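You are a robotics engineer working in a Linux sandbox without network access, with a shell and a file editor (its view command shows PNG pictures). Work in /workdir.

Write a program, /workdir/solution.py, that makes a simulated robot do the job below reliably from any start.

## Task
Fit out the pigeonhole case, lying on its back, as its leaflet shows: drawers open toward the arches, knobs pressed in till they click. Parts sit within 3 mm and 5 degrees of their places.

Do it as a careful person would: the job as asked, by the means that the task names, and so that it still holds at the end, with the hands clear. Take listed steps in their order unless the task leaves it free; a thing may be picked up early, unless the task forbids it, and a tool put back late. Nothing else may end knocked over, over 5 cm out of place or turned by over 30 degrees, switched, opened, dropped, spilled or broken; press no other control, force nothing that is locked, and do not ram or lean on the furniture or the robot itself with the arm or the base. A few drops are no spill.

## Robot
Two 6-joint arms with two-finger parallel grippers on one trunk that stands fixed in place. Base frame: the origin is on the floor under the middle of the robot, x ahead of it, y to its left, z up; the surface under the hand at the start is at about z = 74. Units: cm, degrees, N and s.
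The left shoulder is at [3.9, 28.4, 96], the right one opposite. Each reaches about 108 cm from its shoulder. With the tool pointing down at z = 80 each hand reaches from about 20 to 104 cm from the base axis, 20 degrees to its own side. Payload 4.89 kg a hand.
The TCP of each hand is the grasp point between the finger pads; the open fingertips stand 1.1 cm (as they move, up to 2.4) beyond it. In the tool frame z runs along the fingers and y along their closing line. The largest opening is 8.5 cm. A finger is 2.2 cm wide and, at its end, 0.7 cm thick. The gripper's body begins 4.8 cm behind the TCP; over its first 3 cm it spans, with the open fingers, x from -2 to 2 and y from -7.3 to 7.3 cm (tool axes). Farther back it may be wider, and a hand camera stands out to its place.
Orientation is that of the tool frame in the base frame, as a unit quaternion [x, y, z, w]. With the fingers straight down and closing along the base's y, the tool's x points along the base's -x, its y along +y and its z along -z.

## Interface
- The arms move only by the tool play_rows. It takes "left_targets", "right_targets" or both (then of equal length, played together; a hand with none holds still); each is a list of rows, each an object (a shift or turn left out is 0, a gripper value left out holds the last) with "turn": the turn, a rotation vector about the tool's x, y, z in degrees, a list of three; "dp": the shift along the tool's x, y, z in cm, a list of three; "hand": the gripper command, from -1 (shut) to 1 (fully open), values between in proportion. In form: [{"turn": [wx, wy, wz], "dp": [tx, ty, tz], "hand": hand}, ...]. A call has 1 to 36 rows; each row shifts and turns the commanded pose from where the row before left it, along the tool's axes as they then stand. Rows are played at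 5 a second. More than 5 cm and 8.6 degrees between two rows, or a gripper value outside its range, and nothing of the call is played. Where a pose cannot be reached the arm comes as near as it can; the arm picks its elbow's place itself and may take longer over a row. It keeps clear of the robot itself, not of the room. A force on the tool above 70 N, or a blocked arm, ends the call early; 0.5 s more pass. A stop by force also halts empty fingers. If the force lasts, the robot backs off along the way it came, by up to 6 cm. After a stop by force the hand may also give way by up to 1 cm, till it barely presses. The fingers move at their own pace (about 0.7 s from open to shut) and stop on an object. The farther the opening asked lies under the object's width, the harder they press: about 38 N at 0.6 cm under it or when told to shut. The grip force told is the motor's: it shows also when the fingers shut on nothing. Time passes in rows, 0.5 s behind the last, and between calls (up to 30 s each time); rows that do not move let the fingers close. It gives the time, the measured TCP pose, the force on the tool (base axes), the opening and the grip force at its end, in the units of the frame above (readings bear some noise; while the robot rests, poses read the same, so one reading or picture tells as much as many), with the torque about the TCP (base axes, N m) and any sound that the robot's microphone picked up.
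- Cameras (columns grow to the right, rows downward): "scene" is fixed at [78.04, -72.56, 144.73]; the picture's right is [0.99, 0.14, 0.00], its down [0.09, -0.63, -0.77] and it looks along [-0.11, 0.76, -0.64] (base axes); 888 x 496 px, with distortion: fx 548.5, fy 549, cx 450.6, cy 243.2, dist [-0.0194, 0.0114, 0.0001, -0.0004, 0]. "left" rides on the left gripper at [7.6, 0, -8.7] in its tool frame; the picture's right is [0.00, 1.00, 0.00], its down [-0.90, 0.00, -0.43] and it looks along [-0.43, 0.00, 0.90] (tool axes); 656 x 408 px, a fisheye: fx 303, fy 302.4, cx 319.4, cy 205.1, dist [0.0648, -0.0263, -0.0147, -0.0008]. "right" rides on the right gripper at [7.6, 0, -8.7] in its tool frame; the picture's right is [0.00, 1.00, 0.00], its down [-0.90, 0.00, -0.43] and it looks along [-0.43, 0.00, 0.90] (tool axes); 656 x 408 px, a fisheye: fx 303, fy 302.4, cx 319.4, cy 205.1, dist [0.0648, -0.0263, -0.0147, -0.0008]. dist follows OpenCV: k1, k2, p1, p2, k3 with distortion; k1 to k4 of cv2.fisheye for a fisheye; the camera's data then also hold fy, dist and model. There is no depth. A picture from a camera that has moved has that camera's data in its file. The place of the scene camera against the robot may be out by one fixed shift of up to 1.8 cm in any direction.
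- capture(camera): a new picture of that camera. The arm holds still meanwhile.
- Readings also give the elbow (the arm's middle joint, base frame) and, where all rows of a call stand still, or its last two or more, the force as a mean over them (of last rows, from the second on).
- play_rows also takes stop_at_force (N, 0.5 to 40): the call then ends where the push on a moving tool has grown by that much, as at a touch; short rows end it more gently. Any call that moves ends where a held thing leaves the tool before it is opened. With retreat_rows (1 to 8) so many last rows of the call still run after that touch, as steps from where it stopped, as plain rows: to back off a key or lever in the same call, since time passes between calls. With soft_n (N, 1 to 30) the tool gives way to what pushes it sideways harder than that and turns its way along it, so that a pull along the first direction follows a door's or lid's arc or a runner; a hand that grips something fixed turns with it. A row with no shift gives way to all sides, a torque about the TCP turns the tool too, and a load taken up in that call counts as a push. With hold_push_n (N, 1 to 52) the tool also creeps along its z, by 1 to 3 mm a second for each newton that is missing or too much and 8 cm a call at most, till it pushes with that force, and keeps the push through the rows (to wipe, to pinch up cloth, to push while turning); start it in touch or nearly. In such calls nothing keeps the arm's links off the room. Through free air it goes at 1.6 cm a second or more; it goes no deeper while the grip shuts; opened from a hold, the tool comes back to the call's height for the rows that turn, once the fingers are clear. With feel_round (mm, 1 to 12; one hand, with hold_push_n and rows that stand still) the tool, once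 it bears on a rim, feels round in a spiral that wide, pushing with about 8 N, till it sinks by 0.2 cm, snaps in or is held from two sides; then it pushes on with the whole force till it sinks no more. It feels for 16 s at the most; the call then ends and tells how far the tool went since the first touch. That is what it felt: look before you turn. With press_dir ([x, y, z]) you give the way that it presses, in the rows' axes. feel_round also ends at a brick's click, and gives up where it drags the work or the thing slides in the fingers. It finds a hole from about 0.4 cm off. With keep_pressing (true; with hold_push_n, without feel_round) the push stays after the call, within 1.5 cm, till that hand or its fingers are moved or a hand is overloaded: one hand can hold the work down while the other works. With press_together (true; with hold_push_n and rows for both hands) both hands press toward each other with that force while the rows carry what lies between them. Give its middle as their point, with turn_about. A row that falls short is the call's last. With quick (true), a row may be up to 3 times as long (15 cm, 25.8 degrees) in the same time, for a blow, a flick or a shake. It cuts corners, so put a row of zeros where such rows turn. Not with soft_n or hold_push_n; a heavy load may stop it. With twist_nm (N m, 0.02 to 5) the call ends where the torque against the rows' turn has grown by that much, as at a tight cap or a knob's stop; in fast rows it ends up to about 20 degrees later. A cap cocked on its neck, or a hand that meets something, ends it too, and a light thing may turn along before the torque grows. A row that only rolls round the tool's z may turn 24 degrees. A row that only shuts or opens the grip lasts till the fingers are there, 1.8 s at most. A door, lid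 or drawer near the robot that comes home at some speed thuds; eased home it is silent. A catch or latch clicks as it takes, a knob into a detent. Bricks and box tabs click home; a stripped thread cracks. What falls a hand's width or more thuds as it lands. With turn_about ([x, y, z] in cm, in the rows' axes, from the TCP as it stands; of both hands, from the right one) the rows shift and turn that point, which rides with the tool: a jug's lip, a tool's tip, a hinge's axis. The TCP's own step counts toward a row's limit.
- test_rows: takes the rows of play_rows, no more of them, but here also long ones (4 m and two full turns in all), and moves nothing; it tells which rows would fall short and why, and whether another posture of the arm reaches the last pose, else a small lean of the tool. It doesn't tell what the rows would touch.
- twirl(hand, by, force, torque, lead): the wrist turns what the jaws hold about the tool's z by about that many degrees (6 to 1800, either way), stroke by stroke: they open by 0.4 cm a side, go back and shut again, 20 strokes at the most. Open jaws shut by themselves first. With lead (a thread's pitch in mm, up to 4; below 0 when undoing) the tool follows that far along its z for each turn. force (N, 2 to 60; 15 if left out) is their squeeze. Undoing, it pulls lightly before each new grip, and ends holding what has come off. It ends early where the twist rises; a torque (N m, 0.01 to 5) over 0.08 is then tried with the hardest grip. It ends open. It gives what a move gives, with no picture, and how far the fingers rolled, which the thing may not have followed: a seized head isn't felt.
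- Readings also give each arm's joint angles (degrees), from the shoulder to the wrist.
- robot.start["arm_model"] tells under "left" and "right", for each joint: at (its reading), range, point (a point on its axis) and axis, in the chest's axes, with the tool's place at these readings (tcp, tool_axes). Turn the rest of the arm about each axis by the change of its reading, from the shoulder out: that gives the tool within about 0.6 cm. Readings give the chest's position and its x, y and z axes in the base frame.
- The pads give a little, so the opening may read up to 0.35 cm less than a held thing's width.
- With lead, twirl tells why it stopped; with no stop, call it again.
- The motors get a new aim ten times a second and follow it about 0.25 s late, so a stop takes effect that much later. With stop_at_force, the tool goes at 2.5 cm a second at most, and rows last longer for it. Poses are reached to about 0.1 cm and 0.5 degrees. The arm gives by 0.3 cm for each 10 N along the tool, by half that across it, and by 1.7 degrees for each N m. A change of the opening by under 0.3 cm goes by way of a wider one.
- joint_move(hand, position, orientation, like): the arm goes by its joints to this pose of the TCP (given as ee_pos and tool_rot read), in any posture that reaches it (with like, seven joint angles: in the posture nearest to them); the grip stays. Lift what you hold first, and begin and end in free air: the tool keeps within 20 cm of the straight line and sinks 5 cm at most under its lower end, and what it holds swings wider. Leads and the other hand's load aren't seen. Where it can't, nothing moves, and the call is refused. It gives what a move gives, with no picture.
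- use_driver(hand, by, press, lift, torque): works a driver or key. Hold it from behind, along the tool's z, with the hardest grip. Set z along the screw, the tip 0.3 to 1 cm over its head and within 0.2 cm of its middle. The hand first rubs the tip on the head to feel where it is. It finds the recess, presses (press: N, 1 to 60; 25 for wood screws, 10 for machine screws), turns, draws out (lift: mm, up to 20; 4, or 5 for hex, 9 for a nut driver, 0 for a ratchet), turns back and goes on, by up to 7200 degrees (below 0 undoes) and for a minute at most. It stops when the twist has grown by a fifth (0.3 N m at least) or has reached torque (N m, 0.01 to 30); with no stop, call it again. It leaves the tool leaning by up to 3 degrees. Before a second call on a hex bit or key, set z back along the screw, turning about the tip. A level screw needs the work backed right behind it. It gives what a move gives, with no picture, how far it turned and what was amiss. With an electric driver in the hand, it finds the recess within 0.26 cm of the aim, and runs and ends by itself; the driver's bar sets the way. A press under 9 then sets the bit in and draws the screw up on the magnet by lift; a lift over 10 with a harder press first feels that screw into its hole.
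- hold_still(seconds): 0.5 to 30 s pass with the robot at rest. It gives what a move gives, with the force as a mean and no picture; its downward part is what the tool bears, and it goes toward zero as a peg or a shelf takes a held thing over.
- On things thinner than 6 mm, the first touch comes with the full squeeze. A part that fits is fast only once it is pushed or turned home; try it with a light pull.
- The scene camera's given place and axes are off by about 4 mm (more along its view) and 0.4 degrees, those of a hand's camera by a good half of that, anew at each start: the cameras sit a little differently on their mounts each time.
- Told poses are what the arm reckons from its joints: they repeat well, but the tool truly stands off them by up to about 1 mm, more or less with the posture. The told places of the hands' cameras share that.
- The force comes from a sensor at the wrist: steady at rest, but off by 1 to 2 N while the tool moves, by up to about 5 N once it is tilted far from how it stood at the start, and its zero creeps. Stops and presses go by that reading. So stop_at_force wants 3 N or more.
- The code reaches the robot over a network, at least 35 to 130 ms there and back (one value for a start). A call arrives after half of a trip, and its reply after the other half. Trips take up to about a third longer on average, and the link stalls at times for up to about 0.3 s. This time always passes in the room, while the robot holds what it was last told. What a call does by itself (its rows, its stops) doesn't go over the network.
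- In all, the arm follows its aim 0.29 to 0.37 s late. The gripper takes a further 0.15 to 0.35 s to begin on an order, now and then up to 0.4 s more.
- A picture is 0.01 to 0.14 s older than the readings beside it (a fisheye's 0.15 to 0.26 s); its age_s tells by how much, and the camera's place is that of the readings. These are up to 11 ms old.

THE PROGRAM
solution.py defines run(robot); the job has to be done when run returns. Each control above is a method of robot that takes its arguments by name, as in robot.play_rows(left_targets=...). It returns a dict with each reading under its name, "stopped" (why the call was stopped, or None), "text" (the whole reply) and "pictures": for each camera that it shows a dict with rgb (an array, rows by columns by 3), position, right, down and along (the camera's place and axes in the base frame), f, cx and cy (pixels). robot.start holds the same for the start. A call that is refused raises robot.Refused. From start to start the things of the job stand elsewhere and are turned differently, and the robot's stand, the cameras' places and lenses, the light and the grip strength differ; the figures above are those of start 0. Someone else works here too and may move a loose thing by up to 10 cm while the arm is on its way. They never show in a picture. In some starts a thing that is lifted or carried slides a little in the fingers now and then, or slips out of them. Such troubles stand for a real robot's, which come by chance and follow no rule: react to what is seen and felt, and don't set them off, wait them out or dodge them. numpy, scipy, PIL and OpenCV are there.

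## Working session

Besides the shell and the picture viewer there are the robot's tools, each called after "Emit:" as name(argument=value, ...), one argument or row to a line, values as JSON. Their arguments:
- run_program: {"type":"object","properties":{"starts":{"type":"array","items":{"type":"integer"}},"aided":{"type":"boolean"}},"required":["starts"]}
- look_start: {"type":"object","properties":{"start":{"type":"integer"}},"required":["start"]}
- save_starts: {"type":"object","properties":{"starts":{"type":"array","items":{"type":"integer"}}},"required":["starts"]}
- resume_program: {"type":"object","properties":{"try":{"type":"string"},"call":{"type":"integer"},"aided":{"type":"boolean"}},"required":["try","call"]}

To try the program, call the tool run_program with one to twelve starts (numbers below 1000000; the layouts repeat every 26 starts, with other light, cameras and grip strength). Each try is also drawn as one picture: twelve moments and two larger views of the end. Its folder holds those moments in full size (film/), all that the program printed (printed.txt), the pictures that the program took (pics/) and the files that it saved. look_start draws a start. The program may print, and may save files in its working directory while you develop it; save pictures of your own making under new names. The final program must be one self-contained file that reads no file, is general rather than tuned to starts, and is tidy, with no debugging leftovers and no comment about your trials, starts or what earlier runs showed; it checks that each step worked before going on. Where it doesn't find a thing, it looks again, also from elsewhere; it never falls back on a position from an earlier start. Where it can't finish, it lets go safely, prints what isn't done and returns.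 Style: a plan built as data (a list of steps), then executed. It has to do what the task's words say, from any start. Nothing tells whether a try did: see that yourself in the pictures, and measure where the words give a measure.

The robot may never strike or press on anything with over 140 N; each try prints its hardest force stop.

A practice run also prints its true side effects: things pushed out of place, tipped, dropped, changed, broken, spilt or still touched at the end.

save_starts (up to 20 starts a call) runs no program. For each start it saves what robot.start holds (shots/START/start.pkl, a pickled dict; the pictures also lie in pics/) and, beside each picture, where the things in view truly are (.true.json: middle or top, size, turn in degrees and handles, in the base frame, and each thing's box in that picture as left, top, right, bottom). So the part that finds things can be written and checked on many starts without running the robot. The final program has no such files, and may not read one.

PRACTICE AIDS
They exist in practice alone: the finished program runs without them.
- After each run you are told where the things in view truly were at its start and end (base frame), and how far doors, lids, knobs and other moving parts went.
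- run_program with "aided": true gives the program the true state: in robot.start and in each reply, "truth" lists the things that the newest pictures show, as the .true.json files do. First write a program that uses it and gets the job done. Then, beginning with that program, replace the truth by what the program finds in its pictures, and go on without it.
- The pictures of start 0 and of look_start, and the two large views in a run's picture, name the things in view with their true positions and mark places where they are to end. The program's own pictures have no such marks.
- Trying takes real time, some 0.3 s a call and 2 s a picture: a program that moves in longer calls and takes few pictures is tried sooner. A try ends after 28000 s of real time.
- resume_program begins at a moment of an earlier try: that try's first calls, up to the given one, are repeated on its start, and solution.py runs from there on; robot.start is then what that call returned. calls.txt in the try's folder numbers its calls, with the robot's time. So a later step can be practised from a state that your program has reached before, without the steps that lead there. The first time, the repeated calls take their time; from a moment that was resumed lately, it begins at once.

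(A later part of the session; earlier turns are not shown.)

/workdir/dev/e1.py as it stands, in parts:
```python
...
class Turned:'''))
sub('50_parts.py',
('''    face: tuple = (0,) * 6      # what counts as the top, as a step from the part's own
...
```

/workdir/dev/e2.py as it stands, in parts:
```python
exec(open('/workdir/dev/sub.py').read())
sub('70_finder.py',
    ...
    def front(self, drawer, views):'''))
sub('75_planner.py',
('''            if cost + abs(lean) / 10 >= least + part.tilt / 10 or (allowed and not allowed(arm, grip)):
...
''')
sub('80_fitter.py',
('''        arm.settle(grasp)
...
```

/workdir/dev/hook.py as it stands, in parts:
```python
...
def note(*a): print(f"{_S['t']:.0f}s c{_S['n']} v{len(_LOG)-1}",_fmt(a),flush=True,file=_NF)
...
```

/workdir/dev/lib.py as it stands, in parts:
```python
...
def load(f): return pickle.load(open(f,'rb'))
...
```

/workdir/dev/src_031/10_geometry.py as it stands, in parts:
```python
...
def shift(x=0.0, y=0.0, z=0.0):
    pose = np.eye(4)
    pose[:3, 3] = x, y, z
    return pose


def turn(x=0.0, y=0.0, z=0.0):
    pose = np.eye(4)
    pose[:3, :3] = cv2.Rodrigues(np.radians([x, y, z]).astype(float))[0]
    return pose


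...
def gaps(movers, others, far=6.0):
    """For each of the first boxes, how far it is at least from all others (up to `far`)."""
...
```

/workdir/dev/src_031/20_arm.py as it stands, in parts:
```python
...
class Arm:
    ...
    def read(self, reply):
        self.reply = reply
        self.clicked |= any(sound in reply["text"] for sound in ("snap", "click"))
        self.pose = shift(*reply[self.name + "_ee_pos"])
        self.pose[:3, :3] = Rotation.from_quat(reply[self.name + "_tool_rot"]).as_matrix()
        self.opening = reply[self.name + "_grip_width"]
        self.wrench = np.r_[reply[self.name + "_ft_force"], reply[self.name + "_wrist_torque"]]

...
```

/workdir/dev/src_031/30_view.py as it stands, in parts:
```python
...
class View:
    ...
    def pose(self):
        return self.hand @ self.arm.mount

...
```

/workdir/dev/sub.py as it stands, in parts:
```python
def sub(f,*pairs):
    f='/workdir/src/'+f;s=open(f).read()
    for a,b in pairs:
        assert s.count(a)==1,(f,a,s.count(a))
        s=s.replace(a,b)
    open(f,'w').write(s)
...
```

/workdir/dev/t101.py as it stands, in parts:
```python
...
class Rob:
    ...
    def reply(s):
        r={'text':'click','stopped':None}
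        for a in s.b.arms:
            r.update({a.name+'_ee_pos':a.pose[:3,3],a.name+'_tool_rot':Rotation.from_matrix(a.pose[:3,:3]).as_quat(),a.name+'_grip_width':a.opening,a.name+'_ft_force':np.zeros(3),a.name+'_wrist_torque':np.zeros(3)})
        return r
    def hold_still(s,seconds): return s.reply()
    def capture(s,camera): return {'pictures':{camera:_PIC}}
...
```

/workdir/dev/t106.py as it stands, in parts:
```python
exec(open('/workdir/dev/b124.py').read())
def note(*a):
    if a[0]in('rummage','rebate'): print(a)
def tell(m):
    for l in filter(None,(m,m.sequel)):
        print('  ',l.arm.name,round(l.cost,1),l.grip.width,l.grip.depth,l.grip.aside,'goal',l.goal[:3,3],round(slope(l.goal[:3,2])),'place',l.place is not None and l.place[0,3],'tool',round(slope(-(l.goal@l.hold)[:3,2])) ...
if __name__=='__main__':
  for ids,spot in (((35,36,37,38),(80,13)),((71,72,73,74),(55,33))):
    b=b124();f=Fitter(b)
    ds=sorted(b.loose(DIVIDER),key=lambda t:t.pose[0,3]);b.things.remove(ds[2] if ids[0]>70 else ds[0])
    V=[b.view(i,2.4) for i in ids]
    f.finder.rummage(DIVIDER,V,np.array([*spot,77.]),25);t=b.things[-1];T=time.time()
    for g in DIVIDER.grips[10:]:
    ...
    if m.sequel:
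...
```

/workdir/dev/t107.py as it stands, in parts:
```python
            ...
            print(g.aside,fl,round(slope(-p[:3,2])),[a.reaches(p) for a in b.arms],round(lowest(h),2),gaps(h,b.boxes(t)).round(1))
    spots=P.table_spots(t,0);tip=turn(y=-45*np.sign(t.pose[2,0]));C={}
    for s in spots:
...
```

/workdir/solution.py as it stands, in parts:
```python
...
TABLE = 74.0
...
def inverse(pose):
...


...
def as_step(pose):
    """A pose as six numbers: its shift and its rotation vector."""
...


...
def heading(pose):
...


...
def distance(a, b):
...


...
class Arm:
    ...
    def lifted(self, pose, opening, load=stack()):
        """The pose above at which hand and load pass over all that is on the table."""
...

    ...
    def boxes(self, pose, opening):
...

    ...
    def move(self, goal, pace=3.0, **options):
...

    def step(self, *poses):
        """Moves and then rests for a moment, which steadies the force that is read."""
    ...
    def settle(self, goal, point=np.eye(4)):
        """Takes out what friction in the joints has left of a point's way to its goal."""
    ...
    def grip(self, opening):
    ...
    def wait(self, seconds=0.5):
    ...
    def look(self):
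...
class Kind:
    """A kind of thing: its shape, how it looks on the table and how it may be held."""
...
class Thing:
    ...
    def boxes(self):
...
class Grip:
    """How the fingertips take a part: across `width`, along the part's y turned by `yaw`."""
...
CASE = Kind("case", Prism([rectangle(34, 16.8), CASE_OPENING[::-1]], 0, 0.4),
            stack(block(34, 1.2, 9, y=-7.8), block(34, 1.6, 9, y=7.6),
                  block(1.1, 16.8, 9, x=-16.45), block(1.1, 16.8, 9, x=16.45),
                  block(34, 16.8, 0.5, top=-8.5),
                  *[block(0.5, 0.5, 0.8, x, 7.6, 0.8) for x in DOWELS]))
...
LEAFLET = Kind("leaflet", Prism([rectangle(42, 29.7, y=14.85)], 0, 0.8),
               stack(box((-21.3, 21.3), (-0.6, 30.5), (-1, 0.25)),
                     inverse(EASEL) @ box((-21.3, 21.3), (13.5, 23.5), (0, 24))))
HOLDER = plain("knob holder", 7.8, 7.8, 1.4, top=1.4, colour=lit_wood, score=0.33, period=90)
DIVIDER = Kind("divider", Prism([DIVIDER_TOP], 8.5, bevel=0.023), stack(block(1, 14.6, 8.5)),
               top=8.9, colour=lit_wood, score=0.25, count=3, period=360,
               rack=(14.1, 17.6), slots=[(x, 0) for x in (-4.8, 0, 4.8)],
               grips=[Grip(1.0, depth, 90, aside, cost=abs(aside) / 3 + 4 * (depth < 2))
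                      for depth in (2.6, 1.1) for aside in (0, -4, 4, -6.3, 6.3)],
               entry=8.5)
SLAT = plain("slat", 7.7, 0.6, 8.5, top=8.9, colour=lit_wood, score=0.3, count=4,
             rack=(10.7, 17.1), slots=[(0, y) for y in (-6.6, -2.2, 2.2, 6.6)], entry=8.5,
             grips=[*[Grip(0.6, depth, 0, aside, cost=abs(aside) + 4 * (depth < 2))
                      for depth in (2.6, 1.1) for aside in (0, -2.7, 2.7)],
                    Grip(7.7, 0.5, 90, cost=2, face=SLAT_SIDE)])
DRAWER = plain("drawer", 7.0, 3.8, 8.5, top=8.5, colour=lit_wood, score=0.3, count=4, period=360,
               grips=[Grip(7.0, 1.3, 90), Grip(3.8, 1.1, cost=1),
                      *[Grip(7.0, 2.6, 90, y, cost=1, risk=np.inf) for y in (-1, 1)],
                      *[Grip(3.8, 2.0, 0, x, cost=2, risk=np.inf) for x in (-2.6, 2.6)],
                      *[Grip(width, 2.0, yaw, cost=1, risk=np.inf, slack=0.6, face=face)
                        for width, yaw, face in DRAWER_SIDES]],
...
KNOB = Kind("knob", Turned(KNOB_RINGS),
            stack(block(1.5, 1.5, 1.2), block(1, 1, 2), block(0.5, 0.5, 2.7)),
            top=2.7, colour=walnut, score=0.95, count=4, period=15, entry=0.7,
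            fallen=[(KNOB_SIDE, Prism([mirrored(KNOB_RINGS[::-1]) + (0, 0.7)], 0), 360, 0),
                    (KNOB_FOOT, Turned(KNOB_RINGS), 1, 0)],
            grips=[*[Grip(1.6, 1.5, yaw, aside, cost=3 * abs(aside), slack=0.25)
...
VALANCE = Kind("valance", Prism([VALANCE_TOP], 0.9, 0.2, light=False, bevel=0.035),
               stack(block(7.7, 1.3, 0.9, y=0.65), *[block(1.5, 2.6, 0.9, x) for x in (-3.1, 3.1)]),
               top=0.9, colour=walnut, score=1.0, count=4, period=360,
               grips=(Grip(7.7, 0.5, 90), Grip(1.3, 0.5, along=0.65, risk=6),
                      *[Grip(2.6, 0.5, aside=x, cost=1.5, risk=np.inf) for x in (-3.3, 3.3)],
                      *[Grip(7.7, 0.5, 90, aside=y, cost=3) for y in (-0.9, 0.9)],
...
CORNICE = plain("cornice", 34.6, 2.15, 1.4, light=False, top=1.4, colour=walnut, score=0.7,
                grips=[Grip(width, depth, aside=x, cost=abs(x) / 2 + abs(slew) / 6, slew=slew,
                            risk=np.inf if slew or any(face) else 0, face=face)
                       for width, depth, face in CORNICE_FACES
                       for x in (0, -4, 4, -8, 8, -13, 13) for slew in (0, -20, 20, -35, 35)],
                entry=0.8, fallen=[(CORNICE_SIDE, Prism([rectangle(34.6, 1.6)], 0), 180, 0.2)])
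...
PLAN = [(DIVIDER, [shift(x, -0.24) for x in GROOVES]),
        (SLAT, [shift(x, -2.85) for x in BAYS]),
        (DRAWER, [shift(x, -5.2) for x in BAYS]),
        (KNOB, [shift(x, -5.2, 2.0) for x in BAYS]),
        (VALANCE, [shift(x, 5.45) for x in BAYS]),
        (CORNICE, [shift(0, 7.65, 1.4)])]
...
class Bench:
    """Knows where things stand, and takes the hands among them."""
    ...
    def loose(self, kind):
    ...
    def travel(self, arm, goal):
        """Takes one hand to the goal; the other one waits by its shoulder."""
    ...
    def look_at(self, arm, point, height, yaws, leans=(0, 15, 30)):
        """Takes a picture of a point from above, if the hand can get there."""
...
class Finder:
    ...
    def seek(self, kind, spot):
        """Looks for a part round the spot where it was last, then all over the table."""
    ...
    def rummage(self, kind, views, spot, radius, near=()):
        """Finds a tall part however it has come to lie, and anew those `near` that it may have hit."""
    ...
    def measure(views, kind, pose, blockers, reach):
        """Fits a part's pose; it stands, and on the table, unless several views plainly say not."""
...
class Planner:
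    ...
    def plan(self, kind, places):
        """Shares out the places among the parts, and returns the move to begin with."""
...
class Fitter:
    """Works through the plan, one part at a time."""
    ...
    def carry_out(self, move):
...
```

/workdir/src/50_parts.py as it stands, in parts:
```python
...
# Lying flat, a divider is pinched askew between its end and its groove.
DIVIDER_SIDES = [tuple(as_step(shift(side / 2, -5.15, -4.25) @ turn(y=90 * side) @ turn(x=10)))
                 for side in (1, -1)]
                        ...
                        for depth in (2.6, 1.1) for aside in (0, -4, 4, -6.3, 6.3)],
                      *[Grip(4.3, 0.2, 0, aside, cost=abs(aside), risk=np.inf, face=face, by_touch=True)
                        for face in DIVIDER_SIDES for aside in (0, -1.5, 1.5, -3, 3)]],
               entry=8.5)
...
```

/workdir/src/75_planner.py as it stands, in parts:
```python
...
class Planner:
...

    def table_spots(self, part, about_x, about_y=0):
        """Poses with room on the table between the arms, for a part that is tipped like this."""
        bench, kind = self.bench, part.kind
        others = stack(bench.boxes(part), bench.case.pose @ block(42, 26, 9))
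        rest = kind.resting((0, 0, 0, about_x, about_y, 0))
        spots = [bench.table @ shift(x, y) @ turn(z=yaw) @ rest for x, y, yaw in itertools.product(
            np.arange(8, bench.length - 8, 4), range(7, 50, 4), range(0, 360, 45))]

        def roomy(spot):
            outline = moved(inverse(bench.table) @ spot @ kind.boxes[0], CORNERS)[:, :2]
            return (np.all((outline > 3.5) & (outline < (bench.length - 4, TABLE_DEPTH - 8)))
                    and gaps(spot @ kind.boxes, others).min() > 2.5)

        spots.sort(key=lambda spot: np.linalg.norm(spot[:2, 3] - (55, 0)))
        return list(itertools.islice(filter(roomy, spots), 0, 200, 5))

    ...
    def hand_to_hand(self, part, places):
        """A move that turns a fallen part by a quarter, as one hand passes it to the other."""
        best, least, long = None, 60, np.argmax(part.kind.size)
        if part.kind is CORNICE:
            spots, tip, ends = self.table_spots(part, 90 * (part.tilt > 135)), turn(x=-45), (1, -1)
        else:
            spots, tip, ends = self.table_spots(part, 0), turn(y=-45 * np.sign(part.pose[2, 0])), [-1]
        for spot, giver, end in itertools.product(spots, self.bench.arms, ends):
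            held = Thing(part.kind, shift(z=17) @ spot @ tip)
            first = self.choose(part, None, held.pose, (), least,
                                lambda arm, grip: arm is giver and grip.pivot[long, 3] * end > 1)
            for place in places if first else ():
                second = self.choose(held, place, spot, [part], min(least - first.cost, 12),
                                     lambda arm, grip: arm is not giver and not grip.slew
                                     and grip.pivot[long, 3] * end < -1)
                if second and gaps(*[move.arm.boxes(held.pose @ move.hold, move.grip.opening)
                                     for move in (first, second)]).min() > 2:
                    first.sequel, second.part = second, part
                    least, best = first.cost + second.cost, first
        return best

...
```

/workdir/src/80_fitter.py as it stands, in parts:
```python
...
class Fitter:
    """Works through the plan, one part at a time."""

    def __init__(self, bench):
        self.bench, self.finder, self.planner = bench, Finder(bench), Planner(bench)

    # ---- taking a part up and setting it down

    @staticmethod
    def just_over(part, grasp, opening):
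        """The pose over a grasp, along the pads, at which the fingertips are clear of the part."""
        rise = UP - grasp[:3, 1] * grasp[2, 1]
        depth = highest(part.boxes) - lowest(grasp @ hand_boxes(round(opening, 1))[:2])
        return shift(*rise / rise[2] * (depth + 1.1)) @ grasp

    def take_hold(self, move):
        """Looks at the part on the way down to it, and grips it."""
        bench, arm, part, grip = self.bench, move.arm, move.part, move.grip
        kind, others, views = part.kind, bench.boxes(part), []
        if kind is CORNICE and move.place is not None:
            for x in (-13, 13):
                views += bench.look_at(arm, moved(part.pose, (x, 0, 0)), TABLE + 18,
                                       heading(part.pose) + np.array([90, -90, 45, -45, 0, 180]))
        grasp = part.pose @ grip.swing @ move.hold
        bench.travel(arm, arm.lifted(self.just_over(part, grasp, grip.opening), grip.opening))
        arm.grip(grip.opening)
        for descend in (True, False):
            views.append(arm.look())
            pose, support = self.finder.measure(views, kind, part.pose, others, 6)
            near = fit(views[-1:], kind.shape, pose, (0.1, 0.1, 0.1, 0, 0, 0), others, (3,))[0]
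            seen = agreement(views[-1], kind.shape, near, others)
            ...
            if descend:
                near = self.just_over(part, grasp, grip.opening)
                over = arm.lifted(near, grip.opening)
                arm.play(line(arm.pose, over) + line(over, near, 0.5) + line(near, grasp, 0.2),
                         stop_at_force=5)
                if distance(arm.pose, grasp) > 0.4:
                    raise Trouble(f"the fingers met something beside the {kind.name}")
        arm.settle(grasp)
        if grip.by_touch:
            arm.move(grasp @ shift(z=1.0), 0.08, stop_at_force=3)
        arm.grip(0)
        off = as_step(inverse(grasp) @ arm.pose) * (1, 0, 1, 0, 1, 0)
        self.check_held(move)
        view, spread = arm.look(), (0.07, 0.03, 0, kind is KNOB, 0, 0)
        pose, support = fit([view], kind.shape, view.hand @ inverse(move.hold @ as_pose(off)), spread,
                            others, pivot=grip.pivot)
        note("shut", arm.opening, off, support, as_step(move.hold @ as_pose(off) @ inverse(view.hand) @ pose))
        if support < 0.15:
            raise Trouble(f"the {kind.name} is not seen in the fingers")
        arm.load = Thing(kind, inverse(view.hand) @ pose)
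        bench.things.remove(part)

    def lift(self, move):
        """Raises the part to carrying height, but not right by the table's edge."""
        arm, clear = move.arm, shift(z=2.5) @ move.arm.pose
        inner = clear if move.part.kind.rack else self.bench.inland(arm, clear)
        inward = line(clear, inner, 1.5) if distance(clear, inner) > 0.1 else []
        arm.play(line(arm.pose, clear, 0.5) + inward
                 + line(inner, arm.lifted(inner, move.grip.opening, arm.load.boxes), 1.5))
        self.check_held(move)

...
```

```bash
cd /workdir; export OMP_NUM_THREADS=1; cat > dev/e3.py <<'E'
exec(open('/workdir/dev/sub.py').read())
sub('75_planner.py',
('''    def table_spots(self, part, about_x, about_y=0):
        """Poses with room on the table between the arms, for a part that is tipped like this."""
''','''    def table_spots(self, part, about_x, about_y=0, above=0):
        """Poses between the arms with room on the table, or above it, for a part tipped like this."""
'''),
('gaps(spot @ kind.boxes, others).min() > 2.5)','gaps(shift(z=above) @ spot @ kind.boxes, others).min() > 2.5)'),
('''            spots, tip, ends = self.table_spots(part, 0), turn(y=-45 * np.sign(part.pose[2, 0])), [-1]
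''','''            spots, ends = self.table_spots(part, 0, above=17), [-1]
            tip = turn(y=-45 * np.sign(part.pose[2, 0]))
'''))
E
python dev/e3.py; python dev/t106.py 2>&1 | grep -v rebate | tail -30;  sed -i 's/P.table_spots(t,0)/P.table_spots(t,0,above=17)/' dev/t107.py; python dev/t107.py 2>&1 | grep '^40'; cat dev/t27.py | head -30
```

```text
('rummage', array([1.5, 1.5, 1.5]), (array([77.34, 21.19, 75.25]), np.float64(89.92997539439222)))
[inf, inf, inf, inf] [inf, inf, inf, inf] [inf, inf, inf, inf] [inf, inf, inf, inf] [inf, inf, inf, inf] [inf, inf, inf, inf] [inf, inf, inf, inf] [np.float64(3.9), np.float64(3.9), inf, np.float64(6.5)] [inf, inf, inf, inf] [np.float64(3.9), np.float64(3.9), inf, np.float64(5.0)] 
 True 7.249728202819824
   left 7.7 4.3 0.2 1.5 goal [59.8   2.39 99.5 ] 45 place False tool 46
   right 4.4 1.0 2.6 4 goal [80.75 13.3  83.3 ] 0 place -8.2 tool 10
Traceback (most recent call last):
  File "/workdir/dev/t106.py", line 17, in <module>
    m.arm.load=Thing(DIVIDER,inverse(m.hold));p=f.planner.parking(m);print('park',p[:3,3],p[2,:3],t.pose[2,:3])
                                                ~~~~~~~~~~~~~~~~~^^^
  File "/workdir/src/75_planner.py", line 140, in parking
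    raise Trouble(f"there is no room to put the {part.kind.name} down")
Trouble: there is no room to put the divider down
40 {('left', True, False, None): 10, ('right', True, True, np.float64(2.0)): 13, ('right', True, False, None): 5, ('left', True, True, np.float64(2.9)): 12, ('right', False, True, None): 14, ('left', True, True, np.float64(-9.8)): 1, ('left', True, True, np.float64(-6.8)): 1, ('right', True, True, np.float64(0.0)): 1, ('left', False, True, None): 11, ('right', True, True, np.float64(-7.8)): 1, ('left', True, True, np.float64(2.0)): 3, ('right', True, True, np.float64(-2.2)): 1, ('right', True, True, np.float64(-8.9)): 1, ('right', True, True, np.float64(-0.1)): 1, ('right', True, True, np.float64(-8.6)): 1, ('right', True, True, np.float64(3.3)): 1, ('left', True, True, np.float64(3.3)): 1, ('left', True, True, np.float64(-7.6)): 1, ('right', True, True, np.float64(-7.1)): 1}
40 {('left', True, True, np.float64(2.9)): 13, ('right', False, True, None): 20, ('left', False, True, None): 13, ('left', True, False, None): 10, ('right', True, True, np.float64(2.0)): 13, ('left', True, True, np.float64(3.3)): 3, ('right', True, True, np.float64(1.3)): 1, ('right', True, True, np.float64(1.6)): 1, ('left', True, True, np.float64(-9.7)): 1, ('right', True, False, None): 2, ('right', False, False, None): 1, ('right', True, True, np.float64(-5.8)): 1, ('right', True, True, np.float64(1.2)): 1}
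exec(open('/workdir/dev/lib.py').read())
def note(*a): pass
def world(n):
    b=bench_of(n);b.things=[];b.unknown=stack();r=0;b.active=b.arms[0]
    for k,p in load(f'/workdir/dev/found{n}.pkl'):
        if k=='rack': kind=Kind('rack',None,stack(block(*(DIVIDER,SLAT)[r].rack,1.9,top=-7)));r+=1
        else: kind=KN[k]
        if kind is DRAWER: p=min([tpose(t) for t in truth(n) if 'drawer' in t['name']],key=lambda q:distance(p,q))
        b.things.append(Thing(kind,p))
    b.case=b.things[0];return b
if __name__=='__main__':
  for n in map(int,sys.argv[1:]):
    b=world(n);P=Planner(b);o=f'{n}:';T=time.time()
    for kind,places in PLAN:
        o+=' '+kind.name[:3].upper();places=list(places)
        for leg in range(9):
            parts=[t for t in b.things if t.kind is kind and not t.fitted]
            if not parts: break
            try: m=P.plan(kind,places)
            except Trouble: o+=' FAIL';break
            home=m.place is not None
            lean=round(np.degrees(np.arcsin((m.part.pose@m.hold)[2,0])))
            o+=' '+m.arm.name[0]+(f'{lean}' if lean else '')+(f'a{m.grip.aside}' if m.grip.aside else '')+(f's{m.grip.slew}' if m.grip.slew else '')+('L' if any(m.grip.face) else '')+(f'w' if m.grip.width!=kind.grips[0].width else '')+(f'({m.cost:.0f})' if m.cost>2.5 else '')+('' if home else '>')
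            b.things.remove(m.part);b.things.append(Thing(kind,m.goal,home));b.active=m.arm
            places=[p for p in places if p is not m.place]
    print(o,f'{time.time()-T:.0f}s',flush=True)
```

```bash
cd /workdir; export OMP_NUM_THREADS=1; cat > dev/mk124.py <<'E'
"""dev build that goes on from a saved bench: mk124.py 'code'"""
import sys,pickle,base64,glob,numpy as np
def plain(x):
    if isinstance(x,np.ndarray): return ('A',x.tolist())
    if isinstance(x,dict): return {k:plain(v) for k,v in x.items()}
    if isinstance(x,(list,tuple)): return [plain(v) for v in x]
    return x.item() if isinstance(x,np.generic) else x
S=plain(pickle.load(open(sys.argv[1],'rb')))
src=''.join(open(f).read() for f in sorted(glob.glob('/workdir/src/*.py')))
src+=f'''
def _arr(x):
    if isinstance(x,tuple): return np.array(x[1])
    if isinstance(x,dict): return {{k:_arr(v) for k,v in x.items()}}
    return [_arr(v) for v in x] if isinstance(x,list) else x
class _St:
    def __init__(s,r): s.r=r;s.start=dict(r.hold_still(seconds=0.5));s.start['pictures']={{c:r.capture(camera=c)['pictures'][c] for c in('left','right')}};s.Refused=r.Refused
    def __getattr__(s,n): return getattr(s.r,n)
def run(robot):
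    S=_arr({S!r})
    KN={{k.name:k for k in(CASE,LEAFLET,HOLDER,DIVIDER,SLAT,DRAWER,KNOB,VALANCE,CORNICE)}}
    b=Bench(_St(robot));f=Fitter(b)
    b.things=[Thing(KN.get(n) or Kind(n,None,bx),p.copy(),fi) for n,p,fi,bx in S['things']];b.case=b.things[0]
    for a in b.arms: a.mount=S['mounts'][a.name]
    b.table,b.length,b.room,b.unknown=S['table'],S['length'],S['room'],S['unknown'];b.slots={{KN[k]:v for k,v in S['slots'].items()}}
    b.calibrated=list(b.arms);b.active=max(b.arms,key=lambda a:distance(a.pose,a.rest))
'''+''.join('    '+l+'\n' for l in sys.argv[2].split('\n'))
open('/workdir/solution.py','w').write(src+open('/workdir/dev/hook.py').read())
E
cat > dev/x1.txt <<'E'
d=min(b.loose(DIVIDER),key=lambda t:t.pose[0,3]);b.things.remove(d)
f.finder.seek(DIVIDER,np.array([76,17,77.]))
m=f.planner.plan(DIVIDER,PLAN[0][1]);note('plan',m.arm.name,m.grip,m.part.pose[:3,3],bool(m.sequel))
try: f.carry_out(m)
except Trouble as t: note('trouble',t);m.arm.look()
note('fitted',m.part.fitted)
E
python dev/mk124.py dev/s124.pkl "$(cat dev/x1.txt)"; python -m py_compile solution.py; cat dev/w.sh dev/t39.py
```

```text
# usage: w.sh run from to [grep -v pattern]
awk -v a=$2 -v b=$3 '{v=substr($3,2)+0; if(v>=a&&v<=b)print}' /workdir/runs/$1/notes.txt | sed -e 's/-0\.00/0/g' -e 's/0\.00/0/g' -e 's/\([ [-]\)0\./\1./g' -e 's/  */ /g' | grep -v -E "${4:-feel|divider \.|case |stop_at_force}" | cut -c1-170
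exec(open('/workdir/dev/lib.py').read())
ims=[];names=[]
for a in sys.argv[3:]:
    r,ids=a.split(':');D=load(f'/workdir/runs/{r}/log.pkl')
    for i in map(int,ids.split(',')): ims.append(cv2.imdecode(D['log'][i]['rgb'],1));names.append(f'{r[4:]} {i}')
show(ims,int(sys.argv[1]),float(sys.argv[2]),names=names)
```

Emit:
resume_program(
  try="031_start124",
  call=129,
)

```text
start 124: the program ran to its end; ended at 350 s after 44 calls; force stops 0; side effects: case divider1 is still touched; picture: runs/033_start124/film.png
truly, at the start (base frame, cm): pigeonhole case middle [74.0, 17.9, 79.2], turned 144.0 degrees; grooved divider middle [45.5, 40.5, 78.6], turned -45.0 degrees; grooved divider middle [48.9, 37.1, 78.6], turned -45.0 degrees; grooved divider middle [52.3, 33.7, 78.6], turned -45.0 degrees; shelf slat middle [83.2, -5.9, 78.6], turned -45.0 degrees; stamp drawer middle [42.7, 20.6, 78.2], turned -66.0 degrees; arched valance middle [64.0, -2.4, 74.4], turned 72.0 degrees; shelf slat middle [86.3, -2.8, 78.6], turned -45.0 degrees; stamp drawer middle [37.2, 14.7, 78.2], turned -27.0 degrees; arched valance middle [74.4, -22.5, 74.4], turned -39.0 degrees; shelf slat middle [89.4, 0.4, 78.6], turned -45.0 degrees; stamp drawer middle [31.3, 29.6, 78.2], turned -175.0 degrees; arched valance middle [59.9, 5.4, 74.4], turned -7.0 degrees; shelf slat middle [92.6, 3.5, 78.6], turned -45.0 degrees; stamp drawer middle [49.2, 12.2, 78.2], turned -41.0 degrees; arched valance middle [90.5, -21.3, 74.4], turned 44.0 degrees
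truly, at the end (base frame, cm): pigeonhole case middle [74.0, 17.9, 79.2], turned 144.0 degrees; grooved divider middle [74.8, 17.7, 75.3], turned 2.0 degrees; grooved divider middle [48.9, 37.1, 78.6], turned -45.0 degrees; grooved divider middle [52.3, 33.7, 78.6], turned -45.0 degrees; shelf slat middle [83.2, -5.9, 78.6], turned -45.0 degrees; stamp drawer middle [42.7, 20.6, 78.2], turned -66.0 degrees; arched valance middle [64.0, -2.4, 74.4], turned 72.0 degrees; shelf slat middle [86.3, -2.8, 78.6], turned -45.0 degrees; stamp drawer middle [37.2, 14.7, 78.2], turned -27.0 degrees; arched valance middle [74.4, -22.5, 74.4], turned -39.0 degrees; shelf slat middle [89.4, 0.4, 78.6], turned -45.0 degrees; stamp drawer middle [31.3, 29.6, 78.2], turned -175.0 degrees; arched valance middle [59.9, 5.4, 74.4], turned -7.0 degrees; shelf slat middle [92.6, 3.5, 78.6], turned -45.0 degrees; stamp drawer middle [49.2, 12.2, 78.2], turned -41.0 degrees; arched valance middle [90.5, -21.3, 74.4], turned 44.0 degrees
```

```bash
cd /workdir; cut -c1-200 runs/033_start124/notes.txt | grep -v feel | head -70
```

```text
315s c30 v10 rummage [1.52 1.52 1.52] [70.33 16.46 75.30] 89.77
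315s c30 v10 rebate [0.28 0.32 0.41 0.19 0.30 0.14 0.31]
315s c30 v10 rebate [0.02 0.04 0.03 0.04 0.04 0.02 0.02 0.03]
315s c30 v10 plan left G(4.3,0.2,0,1.5,0.0) [70.33 16.46 75.30] True
333s c34 v11 pick 0.97 0.96 [0.01 0.06 -0.06 -0.06 0.00 0.00]
341s c37 v12 pick 0.90 0.93 [-0.03 -0.07 0.03 0.05 -0.00 -0.00]
346s c41 v12   > play_rows ['stop_at_force'] stopped in row 11 (left hand): F
349s c42 v12 trouble the divider is not in the fingers
350s c44 v13 fitted False
350s c44 v13 END
```

```bash
cd /workdir; export OMP_NUM_THREADS=1; python dev/t39.py 3 0.75 033_start124:11,12,13; python - <<'E'
import pickle,numpy as np
D=pickle.load(open('/workdir/runs/033_start124/log.pkl','rb'))
for d in D['log'][11:]: print(d['hand'][:3,3].round(2),d['opening'])
E
tail -12 runs/033_start124/calls.txt
```

```text
[69.54 22.87 89.61] 5.69
[69.64 22.5  77.85] 5.69
[69.68 22.7  77.99] 1.31
162 332.6 s hold_still
163 332.6 s capture
164 339.6 s play_rows
165 340.6 s hold_still
166 340.7 s capture
167 341.7 s play_rows
168 342.6 s play_rows
169 343.5 s play_rows
170 346.4 s play_rows
171 349.2 s play_rows
172 350.3 s hold_still
173 350.4 s capture
```

View /workdir/pics/a.png

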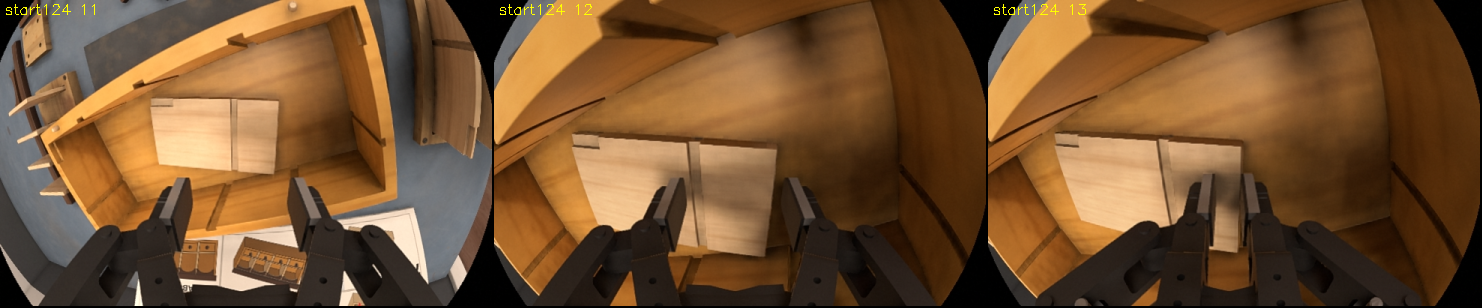

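```bash
cd /workdir; export OMP_NUM_THREADS=1; cat > dev/x2.txt <<'E'
d=min(b.loose(DIVIDER),key=lambda t:t.pose[0,3]);b.things.remove(d)
V=[v for yaw in (30,150,90,-90) for v in b.look_at(b.arms[0],np.array([74,17,77.]),TABLE+24,[yaw+heading(b.table)])]
f.finder.rummage(DIVIDER,V,np.array([74,17,77.]),25);part=b.things[-1];arm=b.arms[0]
for theta,press,to in TRIALS:
    g=Grip(4.3,0.2,0,1.5,face=tuple(as_step(shift(-.5,-5.15,-4.25)@turn(y=-90)@turn(x=theta))))
    hold=g.hold(0,0);others=b.boxes(part)
    over=arm.lifted(shift(z=3)@part.pose@hold,5.7);b.travel(arm,over) if theta is TRIALS[0][0] and not arm.clicked else arm.move(shift(z=8)@part.pose@hold,1.5)
    arm.clicked=True;arm.grip(5.7);v=arm.look();part.pose,s=f.finder.measure([v],DIVIDER,part.pose,others,10)
    grasp=part.pose@hold;arm.move(shift(z=0.2)@grasp,0.7,stop_at_force=5);arm.settle(grasp);arm.wait();free=arm.wrench
    R=[]
    for k in range(14):
        arm.step(arm.pose@shift(z=0.1));F=(arm.wrench-free);R.append(f'{(inverse(grasp)@arm.pose)[2,3]:.2f}:{F[2]:.1f}')
        if F[2]>press: break
    note('trial',theta,press,to,s,' '.join(R))
    for o in to:
        arm.grip(o);arm.wait();note('  shut',o,arm.opening,arm.reply['left_grasp_force'],arm.wrench-free,as_step(inverse(grasp)@arm.pose))
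        if arm.opening<3.9: break
    if arm.opening>3.9:
        p=arm.pose;arm.move(shift(z=3)@p,0.3);v=arm.look();note('  lifted',arm.opening,arm.reply['left_grasp_force'],arm.wrench-free)
        arm.move(shift(z=0.15)@p,0.3,stop_at_force=4)
    arm.grip(5.7)
E
python dev/mk124.py dev/s124.pkl "TRIALS=[(10,3,(4.9,4.5,4.1)),(10,7,(4.9,4.5,4.1)),(7,4,(4.9,4.5,4.1)),(3,4,(4.9,4.5,4.1)),(0,4,(4.9,4.5,4.1))]
$(cat dev/x2.txt)"; python -m py_compile solution.py
```

```text
(no output)
```

Emit:
resume_program(
  try="031_start124",
  call=129,
)

```text
start 124: the program ran to its end; ended at 476 s after 150 calls; force stops 0; side effects: none; picture: runs/034_start124/film.png
truly, at the start (base frame, cm): pigeonhole case middle [74.0, 17.9, 79.2], turned 144.0 degrees; grooved divider middle [45.5, 40.5, 78.6], turned -45.0 degrees; grooved divider middle [48.9, 37.1, 78.6], turned -45.0 degrees; grooved divider middle [52.3, 33.7, 78.6], turned -45.0 degrees; shelf slat middle [83.2, -5.9, 78.6], turned -45.0 degrees; stamp drawer middle [42.7, 20.6, 78.2], turned -66.0 degrees; arched valance middle [64.0, -2.4, 74.4], turned 72.0 degrees; shelf slat middle [86.3, -2.8, 78.6], turned -45.0 degrees; stamp drawer middle [37.2, 14.7, 78.2], turned -27.0 degrees; arched valance middle [74.4, -22.5, 74.4], turned -39.0 degrees; shelf slat middle [89.4, 0.4, 78.6], turned -45.0 degrees; stamp drawer middle [31.3, 29.6, 78.2], turned -175.0 degrees; arched valance middle [59.9, 5.4, 74.4], turned -7.0 degrees; shelf slat middle [92.6, 3.5, 78.6], turned -45.0 degrees; stamp drawer middle [49.2, 12.2, 78.2], turned -41.0 degrees; arched valance middle [90.5, -21.3, 74.4], turned 44.0 degrees
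truly, at the end (base frame, cm): pigeonhole case middle [74.0, 17.9, 79.2], turned 144.0 degrees; grooved divider middle [73.9, 18.9, 75.3], turned 92.0 degrees; grooved divider middle [48.9, 37.1, 78.6], turned -45.0 degrees; grooved divider middle [52.3, 33.7, 78.6], turned -45.0 degrees; shelf slat middle [83.2, -5.9, 78.6], turned -45.0 degrees; stamp drawer middle [42.7, 20.6, 78.2], turned -66.0 degrees; arched valance middle [64.0, -2.4, 74.4], turned 72.0 degrees; shelf slat middle [86.3, -2.8, 78.6], turned -45.0 degrees; stamp drawer middle [37.2, 14.7, 78.2], turned -27.0 degrees; arched valance middle [74.4, -22.5, 74.4], turned -39.0 degrees; shelf slat middle [89.4, 0.4, 78.6], turned -45.0 degrees; stamp drawer middle [31.3, 29.6, 78.2], turned -175.0 degrees; arched valance middle [59.9, 5.4, 74.4], turned -7.0 degrees; shelf slat middle [92.6, 3.5, 78.6], turned -45.0 degrees; stamp drawer middle [49.2, 12.2, 78.2], turned -41.0 degrees; arched valance middle [90.5, -21.3, 74.4], turned 44.0 degrees
```

```bash
cd /workdir; sh dev/w.sh 034_start124 0 99 xxx
```

```text
295s c15 v5 rummage [1.65 1.64 1.58] [70.31 16.48 75.31] 89.79
295s c15 v5 rebate [.31 .31 .33 .22]
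295s c15 v5 rebate [.03 .04 .03 .03]
318s c31 v6 trial 10 3 4.90 4.50 4.10 .95 .11:0.5 .18:0.6 .30:0.7 .33:2.5 .34:5.1
321s c33 v6 shut 4.90 5.08 2.50 [-3.10 2.00 6.50 .20 .15 .01] [-.04 -.07 .27 .67 .33 -.20]
324s c35 v6 shut 4.50 4.64 2.20 [-3.20 2.20 8.20 .23 .06 0] [-.02 -.03 .24 .55 .27 .01]
326s c37 v6 shut 4.10 4.32 5.50 [-3.40 2.90 7.70 .17 .03 -.01] [-.01 -.08 .22 .55 .27 .01]
330s c40 v7 lifted 4.32 4.90 [-.30 -.30 -1.00 .06 0 -.01]
358s c61 v8 trial 10 7 4.90 4.50 4.10 .98 .12:0.2 .25:-.2 .32:0.5 .33:2.3 .34:3.8 .39:6.2 .38:7.0 .39:9.2
360s c63 v8 shut 4.90 5.17 4.20 [-5.20 4.40 13.00 .37 .31 .04] [.05 -.06 .27 .70 .21 -.17]
362s c65 v8 shut 4.50 4.68 3.80 [-5.00 5.00 14.30 .28 .28 0] [.03 -.02 .24 .81 .22 .09]
365s c67 v8 shut 4.10 4.36 4.50 [-6.00 4.20 15.20 .26 .25 .03] [.02 -.06 .20 .59 .16 .05]
369s c70 v9 lifted 4.32 3.70 [.40 .40 -1.20 -.04 .08 -.04]
393s c88 v10 trial 7 4 4.90 4.50 4.10 .98 .13:0.1 .23:-.2 .34:-.9 .37:2.1 .39:4.4
396s c90 v10 shut 4.90 5.04 2.70 [-.50 -2.40 5.80 -.19 -.18 -.04] [0 .12 .22 -.62 .19 .27]
398s c92 v10 shut 4.50 4.72 3.40 [0 -2.60 7.30 -.32 -.25 -.05] [.02 .16 .17 -.81 .03 .01]
399s c93 v10 > play_rows [] stopped in row 1 (left hand): the held thing left the tool; the commanded pose is now the measured one
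400s c94 v10 shut 4.10 4.32 3.50 [-.20 .90 -.10 -.10 -.01 -.04] [.03 .15 .19 -.52 .23 .13]
404s c97 v11 lifted 4.32 3.30 [-.40 .50 -1.10 -.06 -.06 -.02]
427s c114 v12 trial 3 4 4.90 4.50 4.10 .96 .06:-.5 .14:0.8 .15:3.4 .18:4.6
429s c116 v12 shut 4.90 5.08 2.90 [.30 -2.10 7.40 -.19 -.22 -.02] [-.02 .18 .05 -.50 .03 -.09]
432s c118 v12 shut 4.50 4.68 3.20 [0 -2.80 7.40 -.09 -.18 -.02] [.04 .14 -.01 -.64 .10 .16]
435s c120 v12 shut 4.10 4.52 8.50 [-.60 .60 9.40 -.16 -.28 -.02] [.04 .10 -.03 -.86 .03 .16]
438s c123 v13 lifted 4.28 3.20 [.20 -.30 -1.40 .08 .07 -.01]
460s c139 v14 trial 0 4 4.90 4.50 4.10 1.00 .03:1.0 .04:1.6 .05:4.5
462s c141 v14 shut 4.90 5.08 2.20 [.40 -.70 7.50 -.25 -.07 .03] [-.08 .10 -.10 -.51 .46 -.20]
465s c143 v14 shut 4.50 4.72 4.90 [-1.30 -1.70 10 -.02 .11 -.06] [-.02 .12 -.19 -.33 .27 .27]
467s c144 v14 > play_rows [] stopped in row 1 (left hand): the held thing left the tool; the commanded pose is now the measured one
468s c145 v14 shut 4.10 4.16 .40 [-.50 -.60 -1.40 .12 .03 0] [.07 -.01 -.32 .64 .21 .16]
472s c148 v15 lifted 4.16 0 [.50 .40 -3.60 -.02 .10 -.03]
476s c150 v15 END
```

```bash
cd /workdir; export OMP_NUM_THREADS=1; python dev/t39.py 3 0.7 034_start124:7,9,11,13,15,14
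```

```text
(no output)
```

View /workdir/pics/a.png

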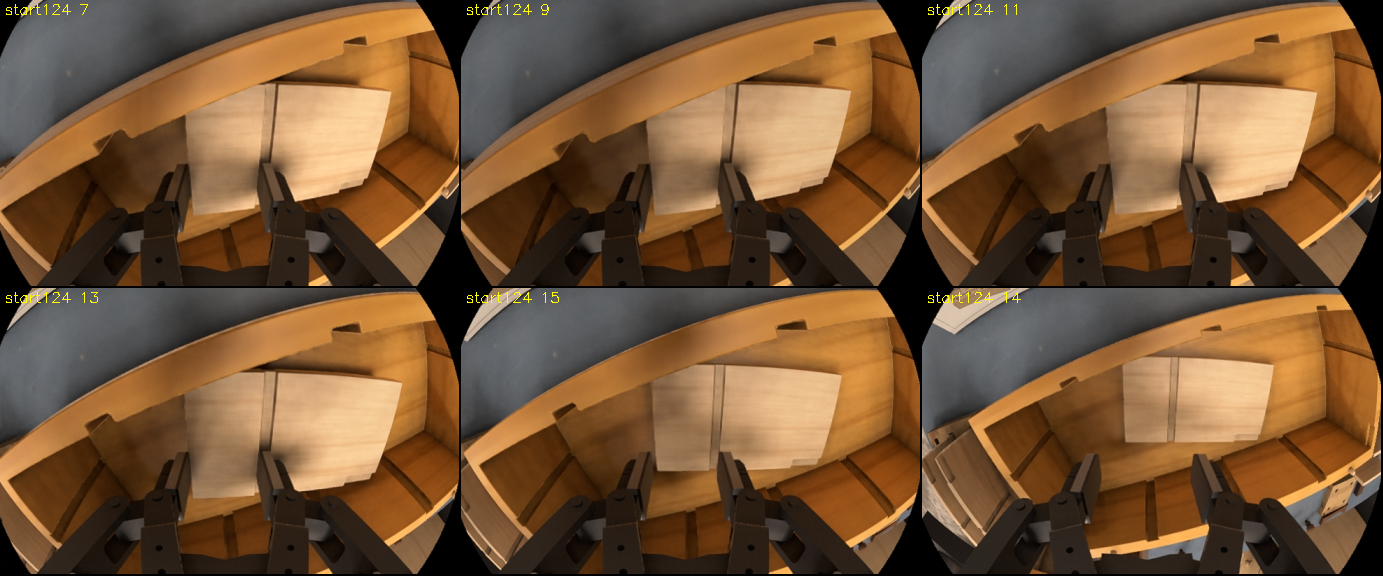

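```bash
cd /workdir; export OMP_NUM_THREADS=1; cat > dev/e4.py <<'E'
exec(open('/workdir/dev/sub.py').read())
sub('80_fitter.py',
('''        if grip.by_touch:
            arm.move(grasp @ shift(z=1.0), 0.08, stop_at_force=3)
        arm.grip(0)
''','''        if grip.by_touch:
            self.pinch(arm, grip)
        else:
            arm.grip(0)
'''),
('''    def lift(self, move):''','''    @staticmethod
    def pinch(arm, grip):
        """Presses the fingertips down and draws them together gently, so that one finds the groove."""
        arm.wait()
        free = arm.wrench
        for _ in range(14):
            arm.step(arm.pose @ shift(z=0.1))
            if (free - arm.wrench)[:3] @ arm.pose[:3, 2] > 4:
                break
        for margin in (0.5, 0.05, -0.4):
            arm.grip(grip.width + margin)
            arm.wait()
            note("pinch", arm.opening, arm.reply[arm.name + "_grasp_force"], arm.wrench - free)

    def lift(self, move):'''))
sub('50_parts.py',('@ turn(x=10)))','@ turn(x=8)))'),
('''                      *[Grip(4.3, 0.2, 0, aside, cost=abs(aside), risk=np.inf, face=face, by_touch=True)
''','''                      *[Grip(4.3, 0.2, 0, aside, cost=abs(aside), risk=np.inf, slack=0.24,
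                             face=face, by_touch=True)
'''))
E
python dev/e4.py; cat > dev/x3.txt <<'E'
arm.move(shift(z=15)@arm.pose,1.5);b.things.remove(part)
f.finder.seek(DIVIDER,np.array([76,17,77.]))
m=f.planner.plan(DIVIDER,PLAN[0][1]);note('plan',m.arm.name,m.grip,m.part.pose[:3,3],bool(m.sequel))
try: f.carry_out(m)
except Trouble as t: note('trouble',t);m.arm.look()
note('fitted',m.part.fitted)
E
python dev/mk124.py dev/s124.pkl "TRIALS=[(8,4,(4.8,4.35,4.0,3.65,3.3))]
$(cat dev/x2.txt dev/x3.txt)"; python -m py_compile solution.py
```

```text
(no output)
```

Emit:
resume_program(
  try="031_start124",
  call=129,
)

```text
start 124: the program ran to its end; ended at 542 s after 169 calls; force stops 0; side effects: none; picture: runs/035_start124/film.png
truly, at the start (base frame, cm): pigeonhole case middle [74.0, 17.9, 79.2], turned 144.0 degrees; grooved divider middle [45.5, 40.5, 78.6], turned -45.0 degrees; grooved divider middle [48.9, 37.1, 78.6], turned -45.0 degrees; grooved divider middle [52.3, 33.7, 78.6], turned -45.0 degrees; shelf slat middle [83.2, -5.9, 78.6], turned -45.0 degrees; stamp drawer middle [42.7, 20.6, 78.2], turned -66.0 degrees; arched valance middle [64.0, -2.4, 74.4], turned 72.0 degrees; shelf slat middle [86.3, -2.8, 78.6], turned -45.0 degrees; stamp drawer middle [37.2, 14.7, 78.2], turned -27.0 degrees; arched valance middle [74.4, -22.5, 74.4], turned -39.0 degrees; shelf slat middle [89.4, 0.4, 78.6], turned -45.0 degrees; stamp drawer middle [31.3, 29.6, 78.2], turned -175.0 degrees; arched valance middle [59.9, 5.4, 74.4], turned -7.0 degrees; shelf slat middle [92.6, 3.5, 78.6], turned -45.0 degrees; stamp drawer middle [49.2, 12.2, 78.2], turned -41.0 degrees; arched valance middle [90.5, -21.3, 74.4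], turned 44.0 degrees
truly, at the end (base frame, cm): pigeonhole case middle [74.0, 17.9, 79.2], turned 144.0 degrees; grooved divider middle [80.8, 13.4, 79.0], turned 144.0 degrees; grooved divider middle [48.9, 37.1, 78.6], turned -45.0 degrees; grooved divider middle [52.3, 33.7, 78.6], turned -45.0 degrees; shelf slat middle [83.2, -5.9, 78.6], turned -45.0 degrees; stamp drawer middle [42.7, 20.6, 78.2], turned -66.0 degrees; arched valance middle [64.0, -2.4, 74.4], turned 72.0 degrees; shelf slat middle [86.3, -2.8, 78.6], turned -45.0 degrees; stamp drawer middle [37.2, 14.7, 78.2], turned -27.0 degrees; arched valance middle [74.4, -22.5, 74.4], turned -39.0 degrees; shelf slat middle [89.4, 0.4, 78.6], turned -45.0 degrees; stamp drawer middle [31.3, 29.6, 78.2], turned -175.0 degrees; arched valance middle [59.9, 5.4, 74.4], turned -7.0 degrees; shelf slat middle [92.6, 3.5, 78.6], turned -45.0 degrees; stamp drawer middle [49.2, 12.2, 78.2], turned -41.0 degrees; arched valance middle [90.5, -21.3, 74.4], turned 44.0 degrees
```

```bash
cd /workdir; sh dev/w.sh 035_start124 0 99 "feel|rebate"
```

```text
295s c15 v5 rummage [1.66 1.64 1.64] [70.36 16.50 75.38] 89.62
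322s c33 v6 trial 8 4 4.80 4.35 4.00 3.65 3.30 .98 .12:1.0 .20:0.6 .32:1.3 .38:1.2 .42:2.8 .43:3.6 .43:6.2
324s c35 v6 shut 4.80 4.97 3.10 [-.30 -2.60 9.70 -.12 -.15 -.02] [0 .22 .30 -.81 .27 .19]
327s c37 v6 shut 4.35 4.68 8.30 [-3.00 -.30 13.40 -.14 -.15 .03] [.03 .09 .21 -.73 .41 .20]
330s c39 v6 shut 4.00 4.61 11.60 [-2.70 .90 11.40 -.35 -.09 -.01] [.03 .06 .18 -.73 .40 .34]
333s c41 v6 shut 3.65 4.32 11.90 [-2.10 -.60 11.80 .02 .08 -.01] [.06 .09 .22 -.04 .14 .10]
335s c43 v6 shut 3.30 4.32 19.10 [-2.80 -.20 13.50 .07 .09 -.02] [.06 .09 .22 -.15 .11 .10]
339s c46 v7 lifted 3.28 .10 [-.10 -1.10 .70 .18 -.01 0]
340s c47 v7 > play_rows ['stop_at_force'] stopped in row 1 (left hand): the held thing left the tool; the commanded pose is now the measured one
390s c76 v16 rummage [1.59 1.59 1.57] [70.46 16.36 75.32] 89.94
390s c76 v16 plan left G(4.3,0.2,0,1.5,0.0) [70.46 16.36 75.32] True
409s c80 v17 pick .97 .96 [.06 .03 -.01 -.01 0 0]
417s c83 v18 pick .97 .94 [-.04 -.03 -.02 .05 0 0]
434s c98 v18 pinch 4.97 2.40 [-.20 -1.90 6.90 -.16 -.14 .01]
437s c100 v18 pinch 4.72 6.40 [-2.60 .40 8.60 -.07 0 .03]
440s c102 v18 pinch 4.32 7.70 [.90 -2.10 8.50 -.02 -.18 .05]
441s c104 v19 shut 4.32 [-.04 0 .36 0 -.41 0] .94 [0 .03 -.01 0 0 0]
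448s c108 v20 held .85 .85 [-.04 .01 .04 0 -.32 0]
457s c112 v21 pick .96 .85 [.06 .12 .02 .25 0 -.26]
466s c115 v22 pick .88 .84 [-.03 -.01 -.04 .12 0 -.12]
473s c123 v23 shut 1.01 [.03 0 .06 0 -.10 0] .92 [-.01 -.02 0 0 0 0]
486s c129 v24 held .81 .81 [.01 -.03 -.02 0 -.13 0]
486s c129 v24 case 1.00 [-.06 -.01 0 0 0 -.07]
489s c132 v25 held .75 .75 [0 0 0 0 -.02 0]
489s c132 v25 case .98 [.02 .03 0 0 0 .11]
527s c158 v25 rest 0 0 0 -.30 -.04
536s c163 v25 > play_rows ['stop_at_force'] stopped in row 11 (right hand): F
536s c163 v25 push .01 [.30 -.60 .80 .09 .06 .05]
537s c164 v25 placed .01
541s c168 v26 in sight None .90 [.01 .01 0 0 0 0]
542s c169 v26 fitted True
542s c169 v26 END
```

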